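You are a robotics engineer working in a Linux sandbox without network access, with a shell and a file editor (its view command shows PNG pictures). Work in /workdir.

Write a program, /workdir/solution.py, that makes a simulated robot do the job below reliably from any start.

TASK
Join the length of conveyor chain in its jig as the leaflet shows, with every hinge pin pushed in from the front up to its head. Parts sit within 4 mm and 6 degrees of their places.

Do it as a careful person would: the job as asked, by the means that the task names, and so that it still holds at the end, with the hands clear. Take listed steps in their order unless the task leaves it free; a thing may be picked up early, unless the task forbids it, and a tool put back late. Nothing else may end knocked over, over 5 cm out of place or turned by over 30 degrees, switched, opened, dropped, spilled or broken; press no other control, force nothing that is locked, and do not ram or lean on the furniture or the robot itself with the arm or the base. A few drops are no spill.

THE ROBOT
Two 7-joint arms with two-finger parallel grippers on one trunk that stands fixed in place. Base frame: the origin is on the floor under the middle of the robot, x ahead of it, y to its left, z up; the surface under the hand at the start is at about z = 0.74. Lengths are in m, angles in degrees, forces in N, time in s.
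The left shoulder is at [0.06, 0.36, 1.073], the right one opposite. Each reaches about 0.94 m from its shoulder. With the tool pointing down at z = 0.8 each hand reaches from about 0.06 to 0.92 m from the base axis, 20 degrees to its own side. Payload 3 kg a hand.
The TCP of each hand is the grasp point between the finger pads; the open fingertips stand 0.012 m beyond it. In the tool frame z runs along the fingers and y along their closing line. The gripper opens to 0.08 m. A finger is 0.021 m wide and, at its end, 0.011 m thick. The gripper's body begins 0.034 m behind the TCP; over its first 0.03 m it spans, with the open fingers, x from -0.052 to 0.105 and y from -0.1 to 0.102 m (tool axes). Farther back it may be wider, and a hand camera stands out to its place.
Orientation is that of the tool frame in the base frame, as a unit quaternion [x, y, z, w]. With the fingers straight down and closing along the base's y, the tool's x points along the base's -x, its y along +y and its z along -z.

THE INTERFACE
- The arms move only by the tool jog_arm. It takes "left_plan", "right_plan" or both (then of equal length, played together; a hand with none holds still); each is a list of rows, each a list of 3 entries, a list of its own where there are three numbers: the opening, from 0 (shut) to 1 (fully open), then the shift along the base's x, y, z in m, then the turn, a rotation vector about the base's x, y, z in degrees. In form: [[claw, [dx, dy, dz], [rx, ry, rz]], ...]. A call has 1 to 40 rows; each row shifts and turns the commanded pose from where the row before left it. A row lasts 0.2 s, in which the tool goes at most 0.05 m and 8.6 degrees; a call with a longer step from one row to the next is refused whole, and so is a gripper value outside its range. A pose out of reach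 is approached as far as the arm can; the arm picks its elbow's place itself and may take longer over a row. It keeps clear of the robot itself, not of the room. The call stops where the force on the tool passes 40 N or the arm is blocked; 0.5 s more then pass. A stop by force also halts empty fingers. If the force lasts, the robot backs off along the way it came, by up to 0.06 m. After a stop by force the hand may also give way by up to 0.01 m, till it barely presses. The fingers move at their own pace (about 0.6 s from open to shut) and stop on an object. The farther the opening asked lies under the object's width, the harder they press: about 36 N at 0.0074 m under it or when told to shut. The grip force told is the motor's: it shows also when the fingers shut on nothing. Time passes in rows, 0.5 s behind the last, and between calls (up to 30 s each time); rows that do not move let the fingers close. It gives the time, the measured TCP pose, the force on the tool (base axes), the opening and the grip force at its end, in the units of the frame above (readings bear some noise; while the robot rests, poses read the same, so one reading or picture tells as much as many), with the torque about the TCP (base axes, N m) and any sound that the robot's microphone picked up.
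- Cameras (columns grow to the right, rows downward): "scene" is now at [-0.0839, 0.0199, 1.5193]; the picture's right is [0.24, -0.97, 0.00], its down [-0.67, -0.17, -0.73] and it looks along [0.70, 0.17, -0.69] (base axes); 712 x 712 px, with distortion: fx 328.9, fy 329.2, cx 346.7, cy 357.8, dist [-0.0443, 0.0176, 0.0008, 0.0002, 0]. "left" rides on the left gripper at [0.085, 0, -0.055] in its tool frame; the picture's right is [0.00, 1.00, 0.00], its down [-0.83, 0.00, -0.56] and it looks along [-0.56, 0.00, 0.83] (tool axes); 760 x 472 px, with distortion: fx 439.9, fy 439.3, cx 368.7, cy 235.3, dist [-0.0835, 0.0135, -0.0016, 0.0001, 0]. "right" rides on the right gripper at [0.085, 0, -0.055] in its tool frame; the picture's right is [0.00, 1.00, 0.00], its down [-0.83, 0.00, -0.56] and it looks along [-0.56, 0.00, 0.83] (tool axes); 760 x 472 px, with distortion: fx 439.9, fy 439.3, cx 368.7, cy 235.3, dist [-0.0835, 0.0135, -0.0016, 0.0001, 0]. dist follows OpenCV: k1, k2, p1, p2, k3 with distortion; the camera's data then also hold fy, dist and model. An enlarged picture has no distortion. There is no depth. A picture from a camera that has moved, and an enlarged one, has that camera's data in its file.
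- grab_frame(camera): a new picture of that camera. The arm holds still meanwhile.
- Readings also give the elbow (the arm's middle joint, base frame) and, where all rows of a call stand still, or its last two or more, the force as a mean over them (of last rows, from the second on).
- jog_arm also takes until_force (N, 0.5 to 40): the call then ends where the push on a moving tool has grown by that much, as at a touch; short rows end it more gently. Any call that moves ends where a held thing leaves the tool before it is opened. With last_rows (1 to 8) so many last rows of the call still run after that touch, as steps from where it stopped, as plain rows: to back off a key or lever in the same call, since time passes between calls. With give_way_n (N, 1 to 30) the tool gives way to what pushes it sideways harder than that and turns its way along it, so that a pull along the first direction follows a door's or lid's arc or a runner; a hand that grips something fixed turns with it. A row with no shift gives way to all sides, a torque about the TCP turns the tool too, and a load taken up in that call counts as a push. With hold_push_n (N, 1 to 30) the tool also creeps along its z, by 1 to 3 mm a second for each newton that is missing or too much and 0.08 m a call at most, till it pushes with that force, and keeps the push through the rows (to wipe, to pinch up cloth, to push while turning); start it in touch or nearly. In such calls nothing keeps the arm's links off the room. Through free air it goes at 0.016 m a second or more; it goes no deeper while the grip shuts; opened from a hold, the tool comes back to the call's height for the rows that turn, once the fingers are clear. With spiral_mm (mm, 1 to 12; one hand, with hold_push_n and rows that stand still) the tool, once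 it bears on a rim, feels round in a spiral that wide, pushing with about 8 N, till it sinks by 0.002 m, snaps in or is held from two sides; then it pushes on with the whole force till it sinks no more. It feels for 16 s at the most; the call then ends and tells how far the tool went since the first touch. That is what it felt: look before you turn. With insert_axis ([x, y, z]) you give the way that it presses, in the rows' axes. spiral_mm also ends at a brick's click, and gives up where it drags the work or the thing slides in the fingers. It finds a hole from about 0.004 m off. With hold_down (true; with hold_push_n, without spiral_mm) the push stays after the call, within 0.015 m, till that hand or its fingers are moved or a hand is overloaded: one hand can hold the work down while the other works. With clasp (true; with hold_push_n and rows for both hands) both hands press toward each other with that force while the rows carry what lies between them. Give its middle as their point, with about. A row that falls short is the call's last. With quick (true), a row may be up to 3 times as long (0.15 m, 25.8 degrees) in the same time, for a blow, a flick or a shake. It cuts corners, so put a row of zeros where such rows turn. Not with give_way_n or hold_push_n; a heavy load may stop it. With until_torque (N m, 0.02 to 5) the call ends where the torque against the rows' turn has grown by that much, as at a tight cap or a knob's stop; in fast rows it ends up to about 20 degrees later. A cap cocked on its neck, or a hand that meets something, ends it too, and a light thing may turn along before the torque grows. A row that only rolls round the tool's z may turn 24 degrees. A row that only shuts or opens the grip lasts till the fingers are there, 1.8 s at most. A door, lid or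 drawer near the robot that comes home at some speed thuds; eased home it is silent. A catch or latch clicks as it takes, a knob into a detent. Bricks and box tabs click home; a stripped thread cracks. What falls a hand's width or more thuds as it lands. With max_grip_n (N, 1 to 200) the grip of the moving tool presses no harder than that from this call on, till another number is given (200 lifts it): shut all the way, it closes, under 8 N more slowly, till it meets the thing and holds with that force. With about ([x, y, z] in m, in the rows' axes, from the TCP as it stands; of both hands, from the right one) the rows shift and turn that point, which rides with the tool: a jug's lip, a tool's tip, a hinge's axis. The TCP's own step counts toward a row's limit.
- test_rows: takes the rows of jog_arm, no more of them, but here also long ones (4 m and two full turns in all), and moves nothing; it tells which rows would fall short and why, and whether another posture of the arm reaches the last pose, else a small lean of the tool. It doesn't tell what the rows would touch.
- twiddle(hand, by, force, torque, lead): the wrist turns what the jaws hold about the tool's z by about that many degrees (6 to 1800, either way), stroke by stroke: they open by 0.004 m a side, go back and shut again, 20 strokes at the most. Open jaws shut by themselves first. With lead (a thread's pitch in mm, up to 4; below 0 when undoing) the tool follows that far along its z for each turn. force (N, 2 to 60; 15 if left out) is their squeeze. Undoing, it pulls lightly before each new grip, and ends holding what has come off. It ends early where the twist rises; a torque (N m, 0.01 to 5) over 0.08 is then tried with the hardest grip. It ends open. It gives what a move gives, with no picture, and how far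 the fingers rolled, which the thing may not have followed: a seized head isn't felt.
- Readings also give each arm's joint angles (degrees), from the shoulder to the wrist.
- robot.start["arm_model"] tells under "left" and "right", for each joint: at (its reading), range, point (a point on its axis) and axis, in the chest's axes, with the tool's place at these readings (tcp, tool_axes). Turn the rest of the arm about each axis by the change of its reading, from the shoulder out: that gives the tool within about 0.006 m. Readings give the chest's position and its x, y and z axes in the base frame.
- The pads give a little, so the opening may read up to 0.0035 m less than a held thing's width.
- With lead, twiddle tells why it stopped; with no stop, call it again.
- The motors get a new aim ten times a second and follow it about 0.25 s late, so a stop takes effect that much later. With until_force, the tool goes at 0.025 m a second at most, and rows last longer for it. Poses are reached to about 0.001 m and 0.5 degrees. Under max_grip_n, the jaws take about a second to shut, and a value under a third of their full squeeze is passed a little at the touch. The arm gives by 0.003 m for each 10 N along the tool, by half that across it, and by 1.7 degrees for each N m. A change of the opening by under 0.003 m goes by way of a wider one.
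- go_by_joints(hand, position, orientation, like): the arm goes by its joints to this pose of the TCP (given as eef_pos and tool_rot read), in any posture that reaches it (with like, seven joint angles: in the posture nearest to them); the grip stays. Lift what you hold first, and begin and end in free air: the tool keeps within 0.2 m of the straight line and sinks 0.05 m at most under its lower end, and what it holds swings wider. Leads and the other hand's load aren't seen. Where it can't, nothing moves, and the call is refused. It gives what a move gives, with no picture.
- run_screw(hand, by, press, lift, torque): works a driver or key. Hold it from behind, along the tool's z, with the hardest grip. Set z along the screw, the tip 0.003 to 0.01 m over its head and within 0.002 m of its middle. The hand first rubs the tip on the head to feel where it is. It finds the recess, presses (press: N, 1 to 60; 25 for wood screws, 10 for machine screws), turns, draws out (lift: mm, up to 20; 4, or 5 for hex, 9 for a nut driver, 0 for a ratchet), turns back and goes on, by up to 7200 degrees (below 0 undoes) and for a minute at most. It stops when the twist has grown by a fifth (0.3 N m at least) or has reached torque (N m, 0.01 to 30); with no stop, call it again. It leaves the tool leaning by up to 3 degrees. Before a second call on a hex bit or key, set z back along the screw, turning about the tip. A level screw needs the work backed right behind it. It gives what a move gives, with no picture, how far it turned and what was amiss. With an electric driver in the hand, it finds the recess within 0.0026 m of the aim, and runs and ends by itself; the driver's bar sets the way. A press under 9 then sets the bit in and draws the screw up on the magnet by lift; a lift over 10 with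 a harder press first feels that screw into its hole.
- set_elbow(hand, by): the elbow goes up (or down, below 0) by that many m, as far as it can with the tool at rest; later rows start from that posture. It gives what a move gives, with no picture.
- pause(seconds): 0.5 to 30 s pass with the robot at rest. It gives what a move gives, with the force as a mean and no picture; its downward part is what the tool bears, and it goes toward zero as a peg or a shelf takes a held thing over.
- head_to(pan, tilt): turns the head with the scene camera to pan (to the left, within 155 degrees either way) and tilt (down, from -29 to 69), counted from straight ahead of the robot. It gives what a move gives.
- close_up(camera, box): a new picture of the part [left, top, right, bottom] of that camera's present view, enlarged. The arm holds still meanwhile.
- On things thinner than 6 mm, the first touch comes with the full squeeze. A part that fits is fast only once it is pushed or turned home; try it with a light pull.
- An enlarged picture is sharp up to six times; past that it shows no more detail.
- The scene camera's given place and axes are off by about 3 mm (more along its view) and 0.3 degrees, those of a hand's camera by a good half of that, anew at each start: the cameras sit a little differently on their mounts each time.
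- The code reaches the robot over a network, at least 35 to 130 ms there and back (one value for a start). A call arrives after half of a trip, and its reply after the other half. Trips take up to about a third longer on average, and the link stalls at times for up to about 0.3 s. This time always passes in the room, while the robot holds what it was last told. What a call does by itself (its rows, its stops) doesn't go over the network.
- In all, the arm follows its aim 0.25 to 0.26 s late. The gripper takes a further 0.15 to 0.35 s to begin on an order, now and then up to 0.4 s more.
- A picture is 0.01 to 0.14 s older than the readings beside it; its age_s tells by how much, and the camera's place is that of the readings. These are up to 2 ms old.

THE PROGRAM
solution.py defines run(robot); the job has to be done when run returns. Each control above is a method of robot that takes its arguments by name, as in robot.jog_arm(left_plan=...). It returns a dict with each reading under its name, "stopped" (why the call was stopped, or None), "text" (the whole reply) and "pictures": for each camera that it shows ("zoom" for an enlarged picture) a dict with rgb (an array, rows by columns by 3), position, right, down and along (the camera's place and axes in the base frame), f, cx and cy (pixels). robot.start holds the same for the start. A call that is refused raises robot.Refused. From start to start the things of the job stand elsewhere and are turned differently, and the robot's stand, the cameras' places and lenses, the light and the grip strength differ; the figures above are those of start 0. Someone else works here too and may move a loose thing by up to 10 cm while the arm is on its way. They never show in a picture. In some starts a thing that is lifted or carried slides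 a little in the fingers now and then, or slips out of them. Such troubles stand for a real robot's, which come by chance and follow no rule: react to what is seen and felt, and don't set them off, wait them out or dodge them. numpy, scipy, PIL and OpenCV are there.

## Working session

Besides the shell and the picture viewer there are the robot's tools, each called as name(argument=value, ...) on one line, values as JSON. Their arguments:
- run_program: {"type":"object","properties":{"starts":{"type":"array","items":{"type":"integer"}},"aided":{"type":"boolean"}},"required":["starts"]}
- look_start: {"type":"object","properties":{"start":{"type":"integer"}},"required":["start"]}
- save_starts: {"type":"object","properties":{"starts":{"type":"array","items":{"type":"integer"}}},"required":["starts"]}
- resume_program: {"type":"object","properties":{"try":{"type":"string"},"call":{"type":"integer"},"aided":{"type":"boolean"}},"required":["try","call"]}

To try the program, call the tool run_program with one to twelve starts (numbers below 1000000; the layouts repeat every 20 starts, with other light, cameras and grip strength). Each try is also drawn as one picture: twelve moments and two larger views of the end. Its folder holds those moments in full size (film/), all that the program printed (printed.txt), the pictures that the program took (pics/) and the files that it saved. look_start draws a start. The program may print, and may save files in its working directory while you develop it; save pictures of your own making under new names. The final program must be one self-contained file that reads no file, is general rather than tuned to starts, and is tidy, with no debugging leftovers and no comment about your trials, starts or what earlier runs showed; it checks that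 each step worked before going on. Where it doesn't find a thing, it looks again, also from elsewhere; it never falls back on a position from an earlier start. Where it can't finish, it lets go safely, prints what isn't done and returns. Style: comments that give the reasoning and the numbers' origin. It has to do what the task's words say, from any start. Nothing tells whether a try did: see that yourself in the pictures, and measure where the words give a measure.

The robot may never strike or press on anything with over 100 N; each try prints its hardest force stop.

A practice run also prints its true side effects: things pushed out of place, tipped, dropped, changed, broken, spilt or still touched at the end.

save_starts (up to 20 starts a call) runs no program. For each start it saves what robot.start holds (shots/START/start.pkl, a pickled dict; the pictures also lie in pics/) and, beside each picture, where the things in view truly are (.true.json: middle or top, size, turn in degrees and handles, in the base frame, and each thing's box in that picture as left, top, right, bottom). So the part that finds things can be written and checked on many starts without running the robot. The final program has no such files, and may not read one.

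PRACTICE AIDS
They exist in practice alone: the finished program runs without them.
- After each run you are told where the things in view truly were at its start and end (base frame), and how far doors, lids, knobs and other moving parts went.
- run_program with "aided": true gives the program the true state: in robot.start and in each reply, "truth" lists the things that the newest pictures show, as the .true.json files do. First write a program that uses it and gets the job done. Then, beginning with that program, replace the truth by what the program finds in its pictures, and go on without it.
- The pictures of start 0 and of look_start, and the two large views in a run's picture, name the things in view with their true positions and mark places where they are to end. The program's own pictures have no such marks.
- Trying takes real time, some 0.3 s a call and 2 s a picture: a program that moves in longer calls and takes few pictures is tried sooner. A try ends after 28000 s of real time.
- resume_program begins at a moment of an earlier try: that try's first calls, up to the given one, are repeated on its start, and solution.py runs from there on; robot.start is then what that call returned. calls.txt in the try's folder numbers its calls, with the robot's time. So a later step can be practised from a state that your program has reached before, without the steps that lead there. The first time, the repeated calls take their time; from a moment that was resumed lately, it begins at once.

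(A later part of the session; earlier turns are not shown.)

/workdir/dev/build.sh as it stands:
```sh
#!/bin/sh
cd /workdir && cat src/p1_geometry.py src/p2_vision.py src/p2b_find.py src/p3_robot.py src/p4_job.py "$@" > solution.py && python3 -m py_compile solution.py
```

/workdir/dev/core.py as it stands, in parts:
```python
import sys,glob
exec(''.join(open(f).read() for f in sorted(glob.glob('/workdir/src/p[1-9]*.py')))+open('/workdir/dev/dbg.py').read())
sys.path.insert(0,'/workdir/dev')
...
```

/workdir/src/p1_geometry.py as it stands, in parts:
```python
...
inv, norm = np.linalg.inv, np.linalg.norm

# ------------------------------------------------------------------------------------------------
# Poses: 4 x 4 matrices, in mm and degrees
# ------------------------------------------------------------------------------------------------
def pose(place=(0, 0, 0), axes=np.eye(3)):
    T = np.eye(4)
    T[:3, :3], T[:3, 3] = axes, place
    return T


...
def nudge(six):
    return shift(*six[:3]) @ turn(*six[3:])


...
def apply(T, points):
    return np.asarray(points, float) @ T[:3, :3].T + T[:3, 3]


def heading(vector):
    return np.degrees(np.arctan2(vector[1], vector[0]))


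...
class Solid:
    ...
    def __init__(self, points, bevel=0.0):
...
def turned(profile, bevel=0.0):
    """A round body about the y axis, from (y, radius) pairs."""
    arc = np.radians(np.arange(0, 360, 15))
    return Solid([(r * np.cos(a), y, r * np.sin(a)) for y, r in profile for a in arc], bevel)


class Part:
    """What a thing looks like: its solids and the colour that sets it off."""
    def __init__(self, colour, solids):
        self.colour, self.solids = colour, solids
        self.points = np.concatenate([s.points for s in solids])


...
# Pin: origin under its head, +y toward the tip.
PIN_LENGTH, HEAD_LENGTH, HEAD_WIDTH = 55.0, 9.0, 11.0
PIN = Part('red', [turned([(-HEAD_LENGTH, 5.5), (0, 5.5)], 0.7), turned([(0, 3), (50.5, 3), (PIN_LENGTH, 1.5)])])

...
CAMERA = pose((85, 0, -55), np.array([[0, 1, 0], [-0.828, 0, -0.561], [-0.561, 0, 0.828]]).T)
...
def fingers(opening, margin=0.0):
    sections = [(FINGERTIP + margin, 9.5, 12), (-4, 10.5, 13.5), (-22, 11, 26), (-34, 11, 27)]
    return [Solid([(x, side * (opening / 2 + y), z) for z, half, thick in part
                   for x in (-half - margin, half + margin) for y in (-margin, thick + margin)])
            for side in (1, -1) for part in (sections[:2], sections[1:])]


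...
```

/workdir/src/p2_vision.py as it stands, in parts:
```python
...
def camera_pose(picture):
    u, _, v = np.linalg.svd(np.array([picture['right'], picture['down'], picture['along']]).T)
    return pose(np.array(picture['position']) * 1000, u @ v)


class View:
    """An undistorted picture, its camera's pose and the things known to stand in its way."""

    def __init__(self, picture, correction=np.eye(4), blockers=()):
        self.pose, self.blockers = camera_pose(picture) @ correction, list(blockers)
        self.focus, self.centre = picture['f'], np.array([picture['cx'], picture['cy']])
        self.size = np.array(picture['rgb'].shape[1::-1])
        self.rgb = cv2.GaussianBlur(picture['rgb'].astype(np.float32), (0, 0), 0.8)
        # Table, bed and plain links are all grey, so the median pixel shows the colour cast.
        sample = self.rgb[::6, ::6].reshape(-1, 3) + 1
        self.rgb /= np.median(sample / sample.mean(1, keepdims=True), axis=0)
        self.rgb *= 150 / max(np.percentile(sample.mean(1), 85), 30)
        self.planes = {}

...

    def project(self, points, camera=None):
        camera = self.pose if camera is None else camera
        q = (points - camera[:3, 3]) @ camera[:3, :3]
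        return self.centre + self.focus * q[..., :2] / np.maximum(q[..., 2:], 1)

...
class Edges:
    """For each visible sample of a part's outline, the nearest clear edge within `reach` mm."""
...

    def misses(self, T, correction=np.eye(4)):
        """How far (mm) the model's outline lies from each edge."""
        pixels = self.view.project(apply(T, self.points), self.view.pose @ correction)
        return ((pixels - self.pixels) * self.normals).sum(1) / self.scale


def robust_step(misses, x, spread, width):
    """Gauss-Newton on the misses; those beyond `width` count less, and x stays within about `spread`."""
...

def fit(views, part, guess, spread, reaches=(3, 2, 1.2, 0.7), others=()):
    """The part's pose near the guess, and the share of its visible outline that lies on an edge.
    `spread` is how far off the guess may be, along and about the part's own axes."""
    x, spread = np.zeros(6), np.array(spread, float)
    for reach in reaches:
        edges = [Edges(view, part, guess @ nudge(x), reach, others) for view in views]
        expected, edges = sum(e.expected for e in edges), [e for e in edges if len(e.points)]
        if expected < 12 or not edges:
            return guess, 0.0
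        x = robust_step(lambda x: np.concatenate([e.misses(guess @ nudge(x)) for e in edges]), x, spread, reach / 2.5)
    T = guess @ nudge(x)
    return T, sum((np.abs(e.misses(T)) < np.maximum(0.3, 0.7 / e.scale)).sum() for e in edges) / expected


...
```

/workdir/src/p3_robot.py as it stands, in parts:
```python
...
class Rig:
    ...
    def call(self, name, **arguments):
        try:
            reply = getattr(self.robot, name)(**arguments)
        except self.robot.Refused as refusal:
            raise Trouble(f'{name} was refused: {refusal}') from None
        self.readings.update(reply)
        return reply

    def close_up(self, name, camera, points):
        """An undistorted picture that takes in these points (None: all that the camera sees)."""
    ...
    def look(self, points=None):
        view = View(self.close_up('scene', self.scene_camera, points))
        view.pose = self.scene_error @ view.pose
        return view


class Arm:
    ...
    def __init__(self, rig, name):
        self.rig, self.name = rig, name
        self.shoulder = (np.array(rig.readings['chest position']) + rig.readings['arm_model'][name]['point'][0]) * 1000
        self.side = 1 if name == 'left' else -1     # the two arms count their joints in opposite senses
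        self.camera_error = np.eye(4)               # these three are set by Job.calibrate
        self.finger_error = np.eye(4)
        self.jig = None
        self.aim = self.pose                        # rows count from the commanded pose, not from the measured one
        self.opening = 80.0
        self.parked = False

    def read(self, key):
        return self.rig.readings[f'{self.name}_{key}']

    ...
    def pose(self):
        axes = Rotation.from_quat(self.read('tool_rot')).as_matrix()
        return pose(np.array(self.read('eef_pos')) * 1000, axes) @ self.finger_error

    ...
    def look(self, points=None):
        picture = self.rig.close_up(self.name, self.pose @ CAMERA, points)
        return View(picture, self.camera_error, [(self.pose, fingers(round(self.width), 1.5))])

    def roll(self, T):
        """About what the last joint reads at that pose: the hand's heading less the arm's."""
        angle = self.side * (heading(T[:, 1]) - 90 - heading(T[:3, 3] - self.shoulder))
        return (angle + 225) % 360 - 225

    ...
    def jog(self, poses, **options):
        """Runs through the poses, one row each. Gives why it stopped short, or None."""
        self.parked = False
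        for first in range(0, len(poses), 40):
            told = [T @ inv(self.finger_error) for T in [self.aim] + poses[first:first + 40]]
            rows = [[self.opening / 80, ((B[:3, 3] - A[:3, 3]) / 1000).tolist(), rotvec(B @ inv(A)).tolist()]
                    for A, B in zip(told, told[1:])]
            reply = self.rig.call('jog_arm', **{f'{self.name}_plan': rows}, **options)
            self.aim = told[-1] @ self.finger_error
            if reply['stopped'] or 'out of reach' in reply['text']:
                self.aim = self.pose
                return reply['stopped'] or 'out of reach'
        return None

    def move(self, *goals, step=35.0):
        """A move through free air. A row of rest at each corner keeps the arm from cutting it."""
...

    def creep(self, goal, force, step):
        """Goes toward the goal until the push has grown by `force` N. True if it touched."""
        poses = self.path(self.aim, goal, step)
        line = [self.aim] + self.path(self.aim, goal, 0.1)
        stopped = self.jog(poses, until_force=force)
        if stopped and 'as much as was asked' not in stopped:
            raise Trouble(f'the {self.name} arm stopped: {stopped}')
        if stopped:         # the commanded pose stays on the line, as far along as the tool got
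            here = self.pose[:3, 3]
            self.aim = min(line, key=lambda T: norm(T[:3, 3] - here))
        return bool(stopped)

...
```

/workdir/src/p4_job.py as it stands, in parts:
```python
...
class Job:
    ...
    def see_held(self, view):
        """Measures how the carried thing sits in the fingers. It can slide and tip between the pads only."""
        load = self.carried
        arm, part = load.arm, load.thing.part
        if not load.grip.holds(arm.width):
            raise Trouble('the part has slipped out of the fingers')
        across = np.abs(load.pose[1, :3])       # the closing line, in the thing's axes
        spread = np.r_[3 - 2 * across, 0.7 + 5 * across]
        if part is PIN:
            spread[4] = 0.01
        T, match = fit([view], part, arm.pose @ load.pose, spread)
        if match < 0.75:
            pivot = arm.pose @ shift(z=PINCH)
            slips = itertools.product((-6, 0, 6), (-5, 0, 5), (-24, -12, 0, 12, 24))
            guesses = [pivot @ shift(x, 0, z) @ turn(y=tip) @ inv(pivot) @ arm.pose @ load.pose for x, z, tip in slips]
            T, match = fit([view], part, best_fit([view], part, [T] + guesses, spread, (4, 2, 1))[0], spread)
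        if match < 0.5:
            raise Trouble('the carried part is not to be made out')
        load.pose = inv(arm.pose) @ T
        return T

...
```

View /workdir/dev/a.png

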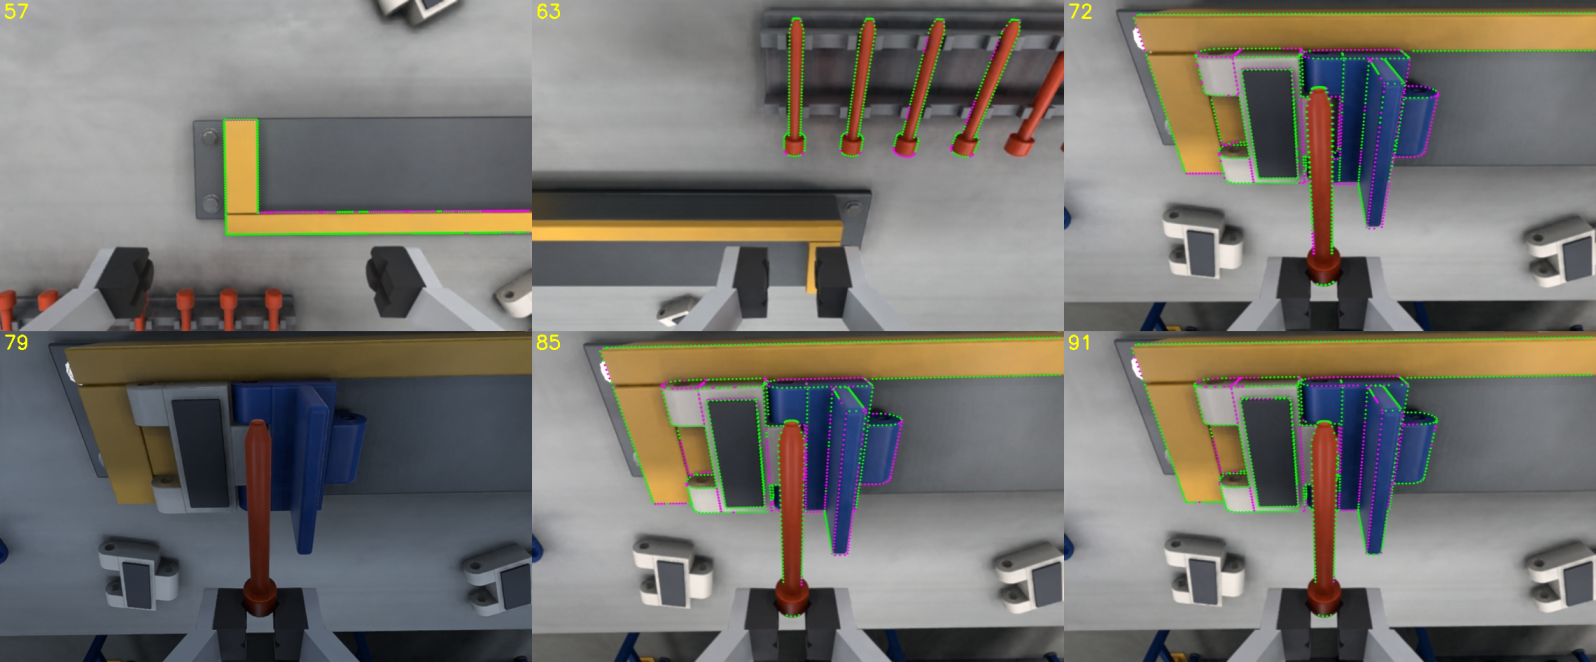

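```bash
cd /workdir && cp -r src /tmp/src_before_edit && python3 - <<'E'
import re
def sub(f,a,b,n=1):
    s=open(f).read(); assert s.count(a)>=1,(f,a); 
    if n==1: assert s.count(a)==1,(f,a,s.count(a))
    open(f,'w').write(s.replace(a,b))
def cut(f,a,b,new=''):
    s=open(f).read(); i=s.index(a); j=s.index(b,i); open(f,'w').write(s[:i]+new+s[j:])
g='src/p1_geometry.py'
sub(g,"""PIN_LENGTH, HEAD_LENGTH, HEAD_WIDTH = 55.0, 9.0, 11.0
PIN = Part('red', [turned([(-HEAD_LENGTH, 5.5), (0, 5.5)], 0.7), turned([(0, 3), (50.5, 3), (PIN_LENGTH, 1.5)])])""",
"""PIN_LENGTH, HEAD_LENGTH, HEAD_WIDTH = 54.8, 8.6, 10.8
PIN = Part('red', [turned([(-HEAD_LENGTH, HEAD_WIDTH / 2), (0, HEAD_WIDTH / 2)], 0.5),
                   turned([(0, 2.9), (50.3, 2.9), (PIN_LENGTH, 1.5)])])""")
v='src/p2_vision.py'
sub(v,"""    def __init__(self, picture, correction=np.eye(4), blockers=()):
        self.pose, self.blockers = camera_pose(picture) @ correction, list(blockers)""",
"""    def __init__(self, picture, T, blockers=()):
        self.pose, self.blockers = T, list(blockers)""")
sub(v,"""    def project(self, points, camera=None):
        camera = self.pose if camera is None else camera
        q = (points - camera[:3, 3]) @ camera[:3, :3]""","""    def project(self, points):
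        q = (points - self.pose[:3, 3]) @ self.pose[:3, :3]""")
sub(v,"""    def misses(self, T, correction=np.eye(4)):
        \"\"\"How far (mm) the model's outline lies from each edge.\"\"\"
        pixels = self.view.project(apply(T, self.points), self.view.pose @ correction)
        return ((pixels - self.pixels) * self.normals).sum(1) / self.scale""","""    def misses(self, T):
        \"\"\"How far (mm) the model's outline lies from each edge.\"\"\"
        return ((self.view.project(apply(T, self.points)) - self.pixels) * self.normals).sum(1) / self.scale""")
cut(v,"def fit(views","# ------------------------------------------------------------------------------------------------\n# Finding",
'''def fit(view, part, guess, spread, reaches=(3, 2, 1.2, 0.7), others=()):
    """The part's pose near the guess, and the share of its visible outline that lies on an edge.
    `spread` is how far off the guess may be, along and about the part's own axes."""
    x, spread = np.zeros(6), np.array(spread, float)
    for reach in reaches:
        edges = Edges(view, part, guess @ nudge(x), reach, others)
        if edges.expected < 12 or not len(edges.points):
            return guess, 0.0
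        x = robust_step(lambda x: edges.misses(guess @ nudge(x)), x, spread, reach / 2.5)
    T = guess @ nudge(x)
    return T, (np.abs(edges.misses(T)) < np.maximum(0.3, 0.7 / edges.scale)).sum() / edges.expected


def best_fit(view, part, guesses, spread, reaches=(3, 2, 1.2, 0.7), others=()):
    return max((fit(view, part, guess, spread, reaches, others) for guess in guesses), key=lambda found: found[1])


''')
for f in (v,'src/p2b_find.py','src/p4_job.py'):
    s=open(f).read(); open(f,'w').write(s.replace('fit([view], ','fit(view, '))
r='src/p3_robot.py'
sub(r,"""        view = View(self.close_up('scene', self.scene_camera, points))
        view.pose = self.scene_error @ view.pose
        return view""","""        picture = self.close_up('scene', self.scene_camera, points)
        self.scene_camera = camera_pose(picture)
        return View(picture, self.scene_error @ self.scene_camera)""")
sub(r,"""        self.camera_error = np.eye(4)               # these three are set by Job.calibrate
        self.finger_error = np.eye(4)
        self.jig = None
""","""        self.camera, self.jig = CAMERA, None        # both are measured by Job.calibrate
""")
sub(r,"axes) @ self.finger_error","axes)")
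sub(r,"""        picture = self.rig.close_up(self.name, self.pose @ CAMERA, points)
        return View(picture, self.camera_error, [(self.pose, fingers(round(self.width), 1.5))])""",
"""        \"\"\"The camera's place is taken from the tool's reading, so that seeing and moving share one frame.\"\"\"
        camera = self.pose @ self.camera
        return View(self.rig.close_up(self.name, camera, points), camera, [(self.pose, fingers(round(self.width), 1.5))])""")
sub(r,"""            told = [T @ inv(self.finger_error) for T in [self.aim] + poses[first:first + 40]]
""","""            told = [self.aim] + poses[first:first + 40]
""")
sub(r,"self.aim = told[-1] @ self.finger_error","self.aim = told[-1]")
sub(r,'''    def creep(self, goal, force, step):''','''    def swing(self, goal):
        """A long move high in the air. Straight moves past the shoulder let the elbow wander off to the side,
        so this goes by the joints, into the posture with the elbow up."""
        like = [-self.side * heading(goal[:3, 3] - self.shoulder), 10, 0, 115, 0, 60, self.roll(goal)]
        try:
            self.rig.call('go_by_joints', hand=self.name, position=(goal[:3, 3] / 1000).tolist(),
                          orientation=Rotation.from_matrix(goal[:3, :3]).as_quat().tolist(), like=like)
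        except Trouble:
            self.move(goal, step=45)
        self.aim, self.parked = self.pose, False

    def creep(self, goal, force, step):''')
E
grep -n "finger_error\|camera_error" src/*.py dev/hooks.py dev/dbg.py dev/t_plan.py | cut -c1-150
python3 - <<'E'
import json,glob
import numpy as np
d='/workdir/runs/010_start1'
print(open(d+'/calls.txt').read()[:1500])
fs=sorted(glob.glob(d+'/pics/*_zoom.json'))
for f in fs[:1]+fs[14:16]: print(f,open(f).read())
E
```

```text
src/p3_robot.py:57:        self.camera_error = np.eye(4)               # these three are set by Job.calibrate
src/p3_robot.py:58:        self.finger_error = np.eye(4)
src/p3_robot.py:70:        return pose(np.array(self.read('eef_pos')) * 1000, axes) @ self.finger_error
src/p3_robot.py:78:        return View(picture, self.camera_error, [(self.pose, fingers(round(self.width), 1.5))])
src/p3_robot.py:107:            told = [T @ inv(self.finger_error) for T in [self.aim] + poses[first:first + 40]]
src/p3_robot.py:111:            self.aim = told[-1] @ self.finger_error
src/p4_job.py:178:        camera_error, jig = fit_mount(views, JIG, jig, chain)
src/p4_job.py:180:            view.pose = view.pose @ camera_error
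src/p4_job.py:186:        arm.camera_error, arm.jig = camera_error, upright(jig)
src/p4_job.py:188:            arm.finger_error = shift(*tips[:3, 3])
src/p4_job.py:189:            arm.aim = arm.aim @ arm.finger_error
dev/hooks.py:29:_hook('calibrate', lambda J, r, arm, g: say(' calibrated', arm.name, 'cam', offset(np.eye(4), arm.camera_error), 'fing', arm.finger_er
1 3.3 s jog_arm
2 6.8 s jog_arm
3 7.9 s head_to
4 7.9 s close_up
5 8.2 s close_up
6 8.5 s close_up
7 16.7 s jog_arm
8 16.8 s close_up
9 20.4 s jog_arm
10 20.4 s close_up
11 23.4 s jog_arm
12 23.5 s close_up
13 31.9 s jog_arm
14 32.0 s close_up
15 32.6 s close_up
16 39.9 s jog_arm
17 40.0 s close_up
18 41.2 s jog_arm
19 44.4 s jog_arm
20 46.0 s jog_arm
21 46.8 s jog_arm
22 48.5 s jog_arm
23 53.7 s jog_arm
24 53.8 s close_up
25 55.9 s jog_arm
26 56.6 s jog_arm
27 57.4 s jog_arm
28 59.9 s jog_arm
29 60.6 s jog_arm
30 63.8 s jog_arm
31 65.7 s jog_arm
32 66.8 s jog_arm
33 67.8 s jog_arm
34 67.9 s close_up
35 73.2 s jog_arm
36 73.2 s close_up
37 74.4 s jog_arm
38 77.8 s jog_arm
39 79.4 s jog_arm
40 80.2 s jog_arm
41 81.8 s jog_arm
42 88.0 s jog_arm
43 88.1 s close_up
44 91.7 s jog_arm
45 93.5 s jog_arm
46 94.3 s jog_arm
47 97.6 s jog_arm
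48 98.4 s jog_arm
49 99.2 s jog_arm
50 100.1 s jog_arm
51 101.9 s jog_arm
52 103.1 s jog_arm
53 104.0 s jog_arm
54 104.1 s close_up
55 111.0 s jog_arm
56 116.7 s jog_arm
57 116.8 s close_up
58 120.4 s jog_arm
59 120.5 s close_up
60 123.5 s jog_arm
61 123.5 s close_up
62 125.5 s jog_arm
63 125.6 s close_up
64 126.6 s jog_arm
65 129.6 s jog_arm
66 131.2 s jog_arm
67 132.0 s jog_arm
68 132.8 s jog_arm
69 133.5 s jog_arm
70 134.7 s jog_arm
71 138.3 s jog_arm
72 138.4 s close_up
73 141.1 s jog_arm
74 142.9 s jog_arm
75 143.7 s jog_arm
76 145.3 s jog_arm
77 146.3 s jog_arm
78 148.2 s jog_arm
79 148.6 s close_up
80 150.2 s jog_arm
81 151.9 s jog_arm
82 15
/workdir/runs/010_start1/pics/005_zoom.json {"position": [-0.0883, 0.0062, 1.5086], "right": [0.0807, -0.9967, 0.0], "down": [-0.7765, -0.0628, -0.627], "along": [0.625, 0.0506, -0.779], "f": 371.5, "cx": 346.6, "cy": 358.6, "age_s": 0.048}
/workdir/runs/010_start1/pics/072_zoom.json {"position": [0.6159, -0.17, 0.9402], "right": [0.0051, 1.0, 0.0019], "down": [0.994, -0.0054, 0.1092], "along": [0.1092, 0.0013, -0.994], "f": 402.4, "cx": 367.4, "cy": 234.0, "age_s": 0.028}
/workdir/runs/010_start1/pics/075_zoom.json {"position": [0.6338, -0.2657, 0.9108], "right": [-1.0, -0.0008, -0.0008], "down": [-0.0011, 0.8257, 0.5641], "along": [0.0001, 0.5641, -0.8257], "f": 402.4, "cx": 367.4, "cy": 234.0, "age_s": 0.042}Traceback (most recent call last):
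  File "<stdin>", line 29, in <module>
  File "<stdin>", line 7, in cut
ValueError: substring not found
```

```bash
cd /workdir && cat > dev/ed.py <<'E'
def sub(f,a,b,n=1):
    s=open(f).read(); assert s.count(a)>=1,(f,a)
    if n==1: assert s.count(a)==1,(f,a,s.count(a))
    open(f,'w').write(s.replace(a,b))
def cut(f,a,b,new=''):
    s=open(f).read(); i=s.index(a); j=len(s) if b is None else s.index(b,i); open(f,'w').write(s[:i]+new+s[j:])
G,V,F,R,J=['/workdir/src/'+n for n in ('p1_geometry.py','p2_vision.py','p2b_find.py','p3_robot.py','p4_job.py')]
E
head -8 src/p2b_find.py; python3 - <<'E'
exec(open('/workdir/dev/ed.py').read())
v,r=V,R
cut(v,"def fit(views",None,
'''def fit(view, part, guess, spread, reaches=(3, 2, 1.2, 0.7), others=()):
    """The part's pose near the guess, and the share of its visible outline that lies on an edge.
    `spread` is how far off the guess may be, along and about the part's own axes."""
    x, spread = np.zeros(6), np.array(spread, float)
    for reach in reaches:
        edges = Edges(view, part, guess @ nudge(x), reach, others)
        if edges.expected < 12 or not len(edges.points):
            return guess, 0.0
        x = robust_step(lambda x: edges.misses(guess @ nudge(x)), x, spread, reach / 2.5)
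    T = guess @ nudge(x)
    return T, (np.abs(edges.misses(T)) < np.maximum(0.3, 0.7 / edges.scale)).sum() / edges.expected


def best_fit(view, part, guesses, spread, reaches=(3, 2, 1.2, 0.7), others=()):
    return max((fit(view, part, guess, spread, reaches, others) for guess in guesses), key=lambda found: found[1])
''')
for f in (V,F,J):
    s=open(f).read(); open(f,'w').write(s.replace('fit([view], ','fit(view, '))
sub(r,"""        view = View(self.close_up('scene', self.scene_camera, points))
        view.pose = self.scene_error @ view.pose
        return view""","""        picture = self.close_up('scene', self.scene_camera, points)
        self.scene_camera = camera_pose(picture)
        return View(picture, self.scene_error @ self.scene_camera)""")
sub(r,"""        self.camera_error = np.eye(4)               # these three are set by Job.calibrate
        self.finger_error = np.eye(4)
        self.jig = None
""","""        self.camera, self.jig = CAMERA, None        # both are measured by Job.calibrate
""")
sub(r,"axes) @ self.finger_error","axes)")
sub(r,"""        picture = self.rig.close_up(self.name, self.pose @ CAMERA, points)
        return View(picture, self.camera_error, [(self.pose, fingers(round(self.width), 1.5))])""",
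"""        \"\"\"The camera's place is taken from the tool's reading, so that seeing and moving share one frame.\"\"\"
        camera = self.pose @ self.camera
        return View(self.rig.close_up(self.name, camera, points), camera, [(self.pose, fingers(round(self.width), 1.5))])""")
sub(r,"""            told = [T @ inv(self.finger_error) for T in [self.aim] + poses[first:first + 40]]
""","""            told = [self.aim] + poses[first:first + 40]
""")
sub(r,"self.aim = told[-1] @ self.finger_error","self.aim = told[-1]")
sub(r,'''    def creep(self, goal, force, step):''','''    def swing(self, goal):
        """A long move high in the air. Straight moves past the shoulder let the elbow wander off to the side,
        so this goes by the joints, into the posture with the elbow up."""
        like = [-self.side * heading(goal[:3, 3] - self.shoulder), 10, 0, 115, 0, 60, self.roll(goal)]
        try:
            self.rig.call('go_by_joints', hand=self.name, position=(goal[:3, 3] / 1000).tolist(),
                          orientation=Rotation.from_matrix(goal[:3, :3]).as_quat().tolist(), like=like)
        except Trouble:
            self.move(goal, step=45)
        self.aim, self.parked = self.pose, False

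    def creep(self, goal, force, step):''')
E
tail -30 src/p2_vision.py; cat runs/010_start1/printed.txt | cut -c1-200; ls runs/010_start1 | grep -v ov_
```

```text
# ------------------------------------------------------------------------------------------------
# Finding things in a picture of any camera
# ------------------------------------------------------------------------------------------------

class Thing:
    def __init__(self, part, T, match=1.0):
        return ((self.view.project(apply(T, self.points)) - self.pixels) * self.normals).sum(1) / self.scale


def robust_step(misses, x, spread, width):
    """Gauss-Newton on the misses; those beyond `width` count less, and x stays within about `spread`."""
    for _ in range(3):
        r = misses(x)
        slopes = np.array([(misses(x + dx) - r) / 0.01 for dx in 0.01 * np.eye(len(x))]).T
        # Neighbouring samples err alike, so each counts as if it were good to four widths only.
        weight = 1 / (1 + (r / width) ** 2) ** 2 / (4 * width) ** 2
        x = x - np.linalg.solve(slopes.T @ (slopes * weight[:, None]) + np.diag(1 / spread ** 2),
                                slopes.T @ (weight * r) + x / spread ** 2)
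    return x


def fit(view, part, guess, spread, reaches=(3, 2, 1.2, 0.7), others=()):
    """The part's pose near the guess, and the share of its visible outline that lies on an edge.
    `spread` is how far off the guess may be, along and about the part's own axes."""
    x, spread = np.zeros(6), np.array(spread, float)
    for reach in reaches:
        edges = Edges(view, part, guess @ nudge(x), reach, others)
        if edges.expected < 12 or not len(edges.points):
            return guess, 0.0
        x = robust_step(lambda x: edges.misses(guess @ nudge(x)), x, spread, reach / 2.5)
    T = guess @ nudge(x)
    return T, (np.abs(edges.misses(T)) < np.maximum(0.3, 0.7 / edges.scale)).sum() / edges.expected


def best_fit(view, part, guesses, spread, reaches=(3, 2, 1.2, 0.7), others=()):
    return max((fit(view, part, guess, spread, reaches, others) for guess in guesses), key=lambda found: found[1])
[95] pin 1: the pin does not go into its hole
[239] pin 3: the pin does not go into its hole
[283] pin 3: the pin does not go into its hole
[326] pin 3: the pin does not go into its hole
[356] link 5: a part is no longer where it was
[360] link 5: the right arm stopped: out of reach
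[443] pin 4: the pin does not go into its hole
[467] pin 4: link 5 is not in its place
[502] pin 4: the pin sits badly in the fingers
[541] pin 4: the pin sits badly in the fingers
[573] pin 4: link 4 is not in its place
[608] pin 4: the pin sits badly in the fingers
links 6 pins 3
calls.txt
film
film.png
log.txt
pics
printed.txt
solution.py
```

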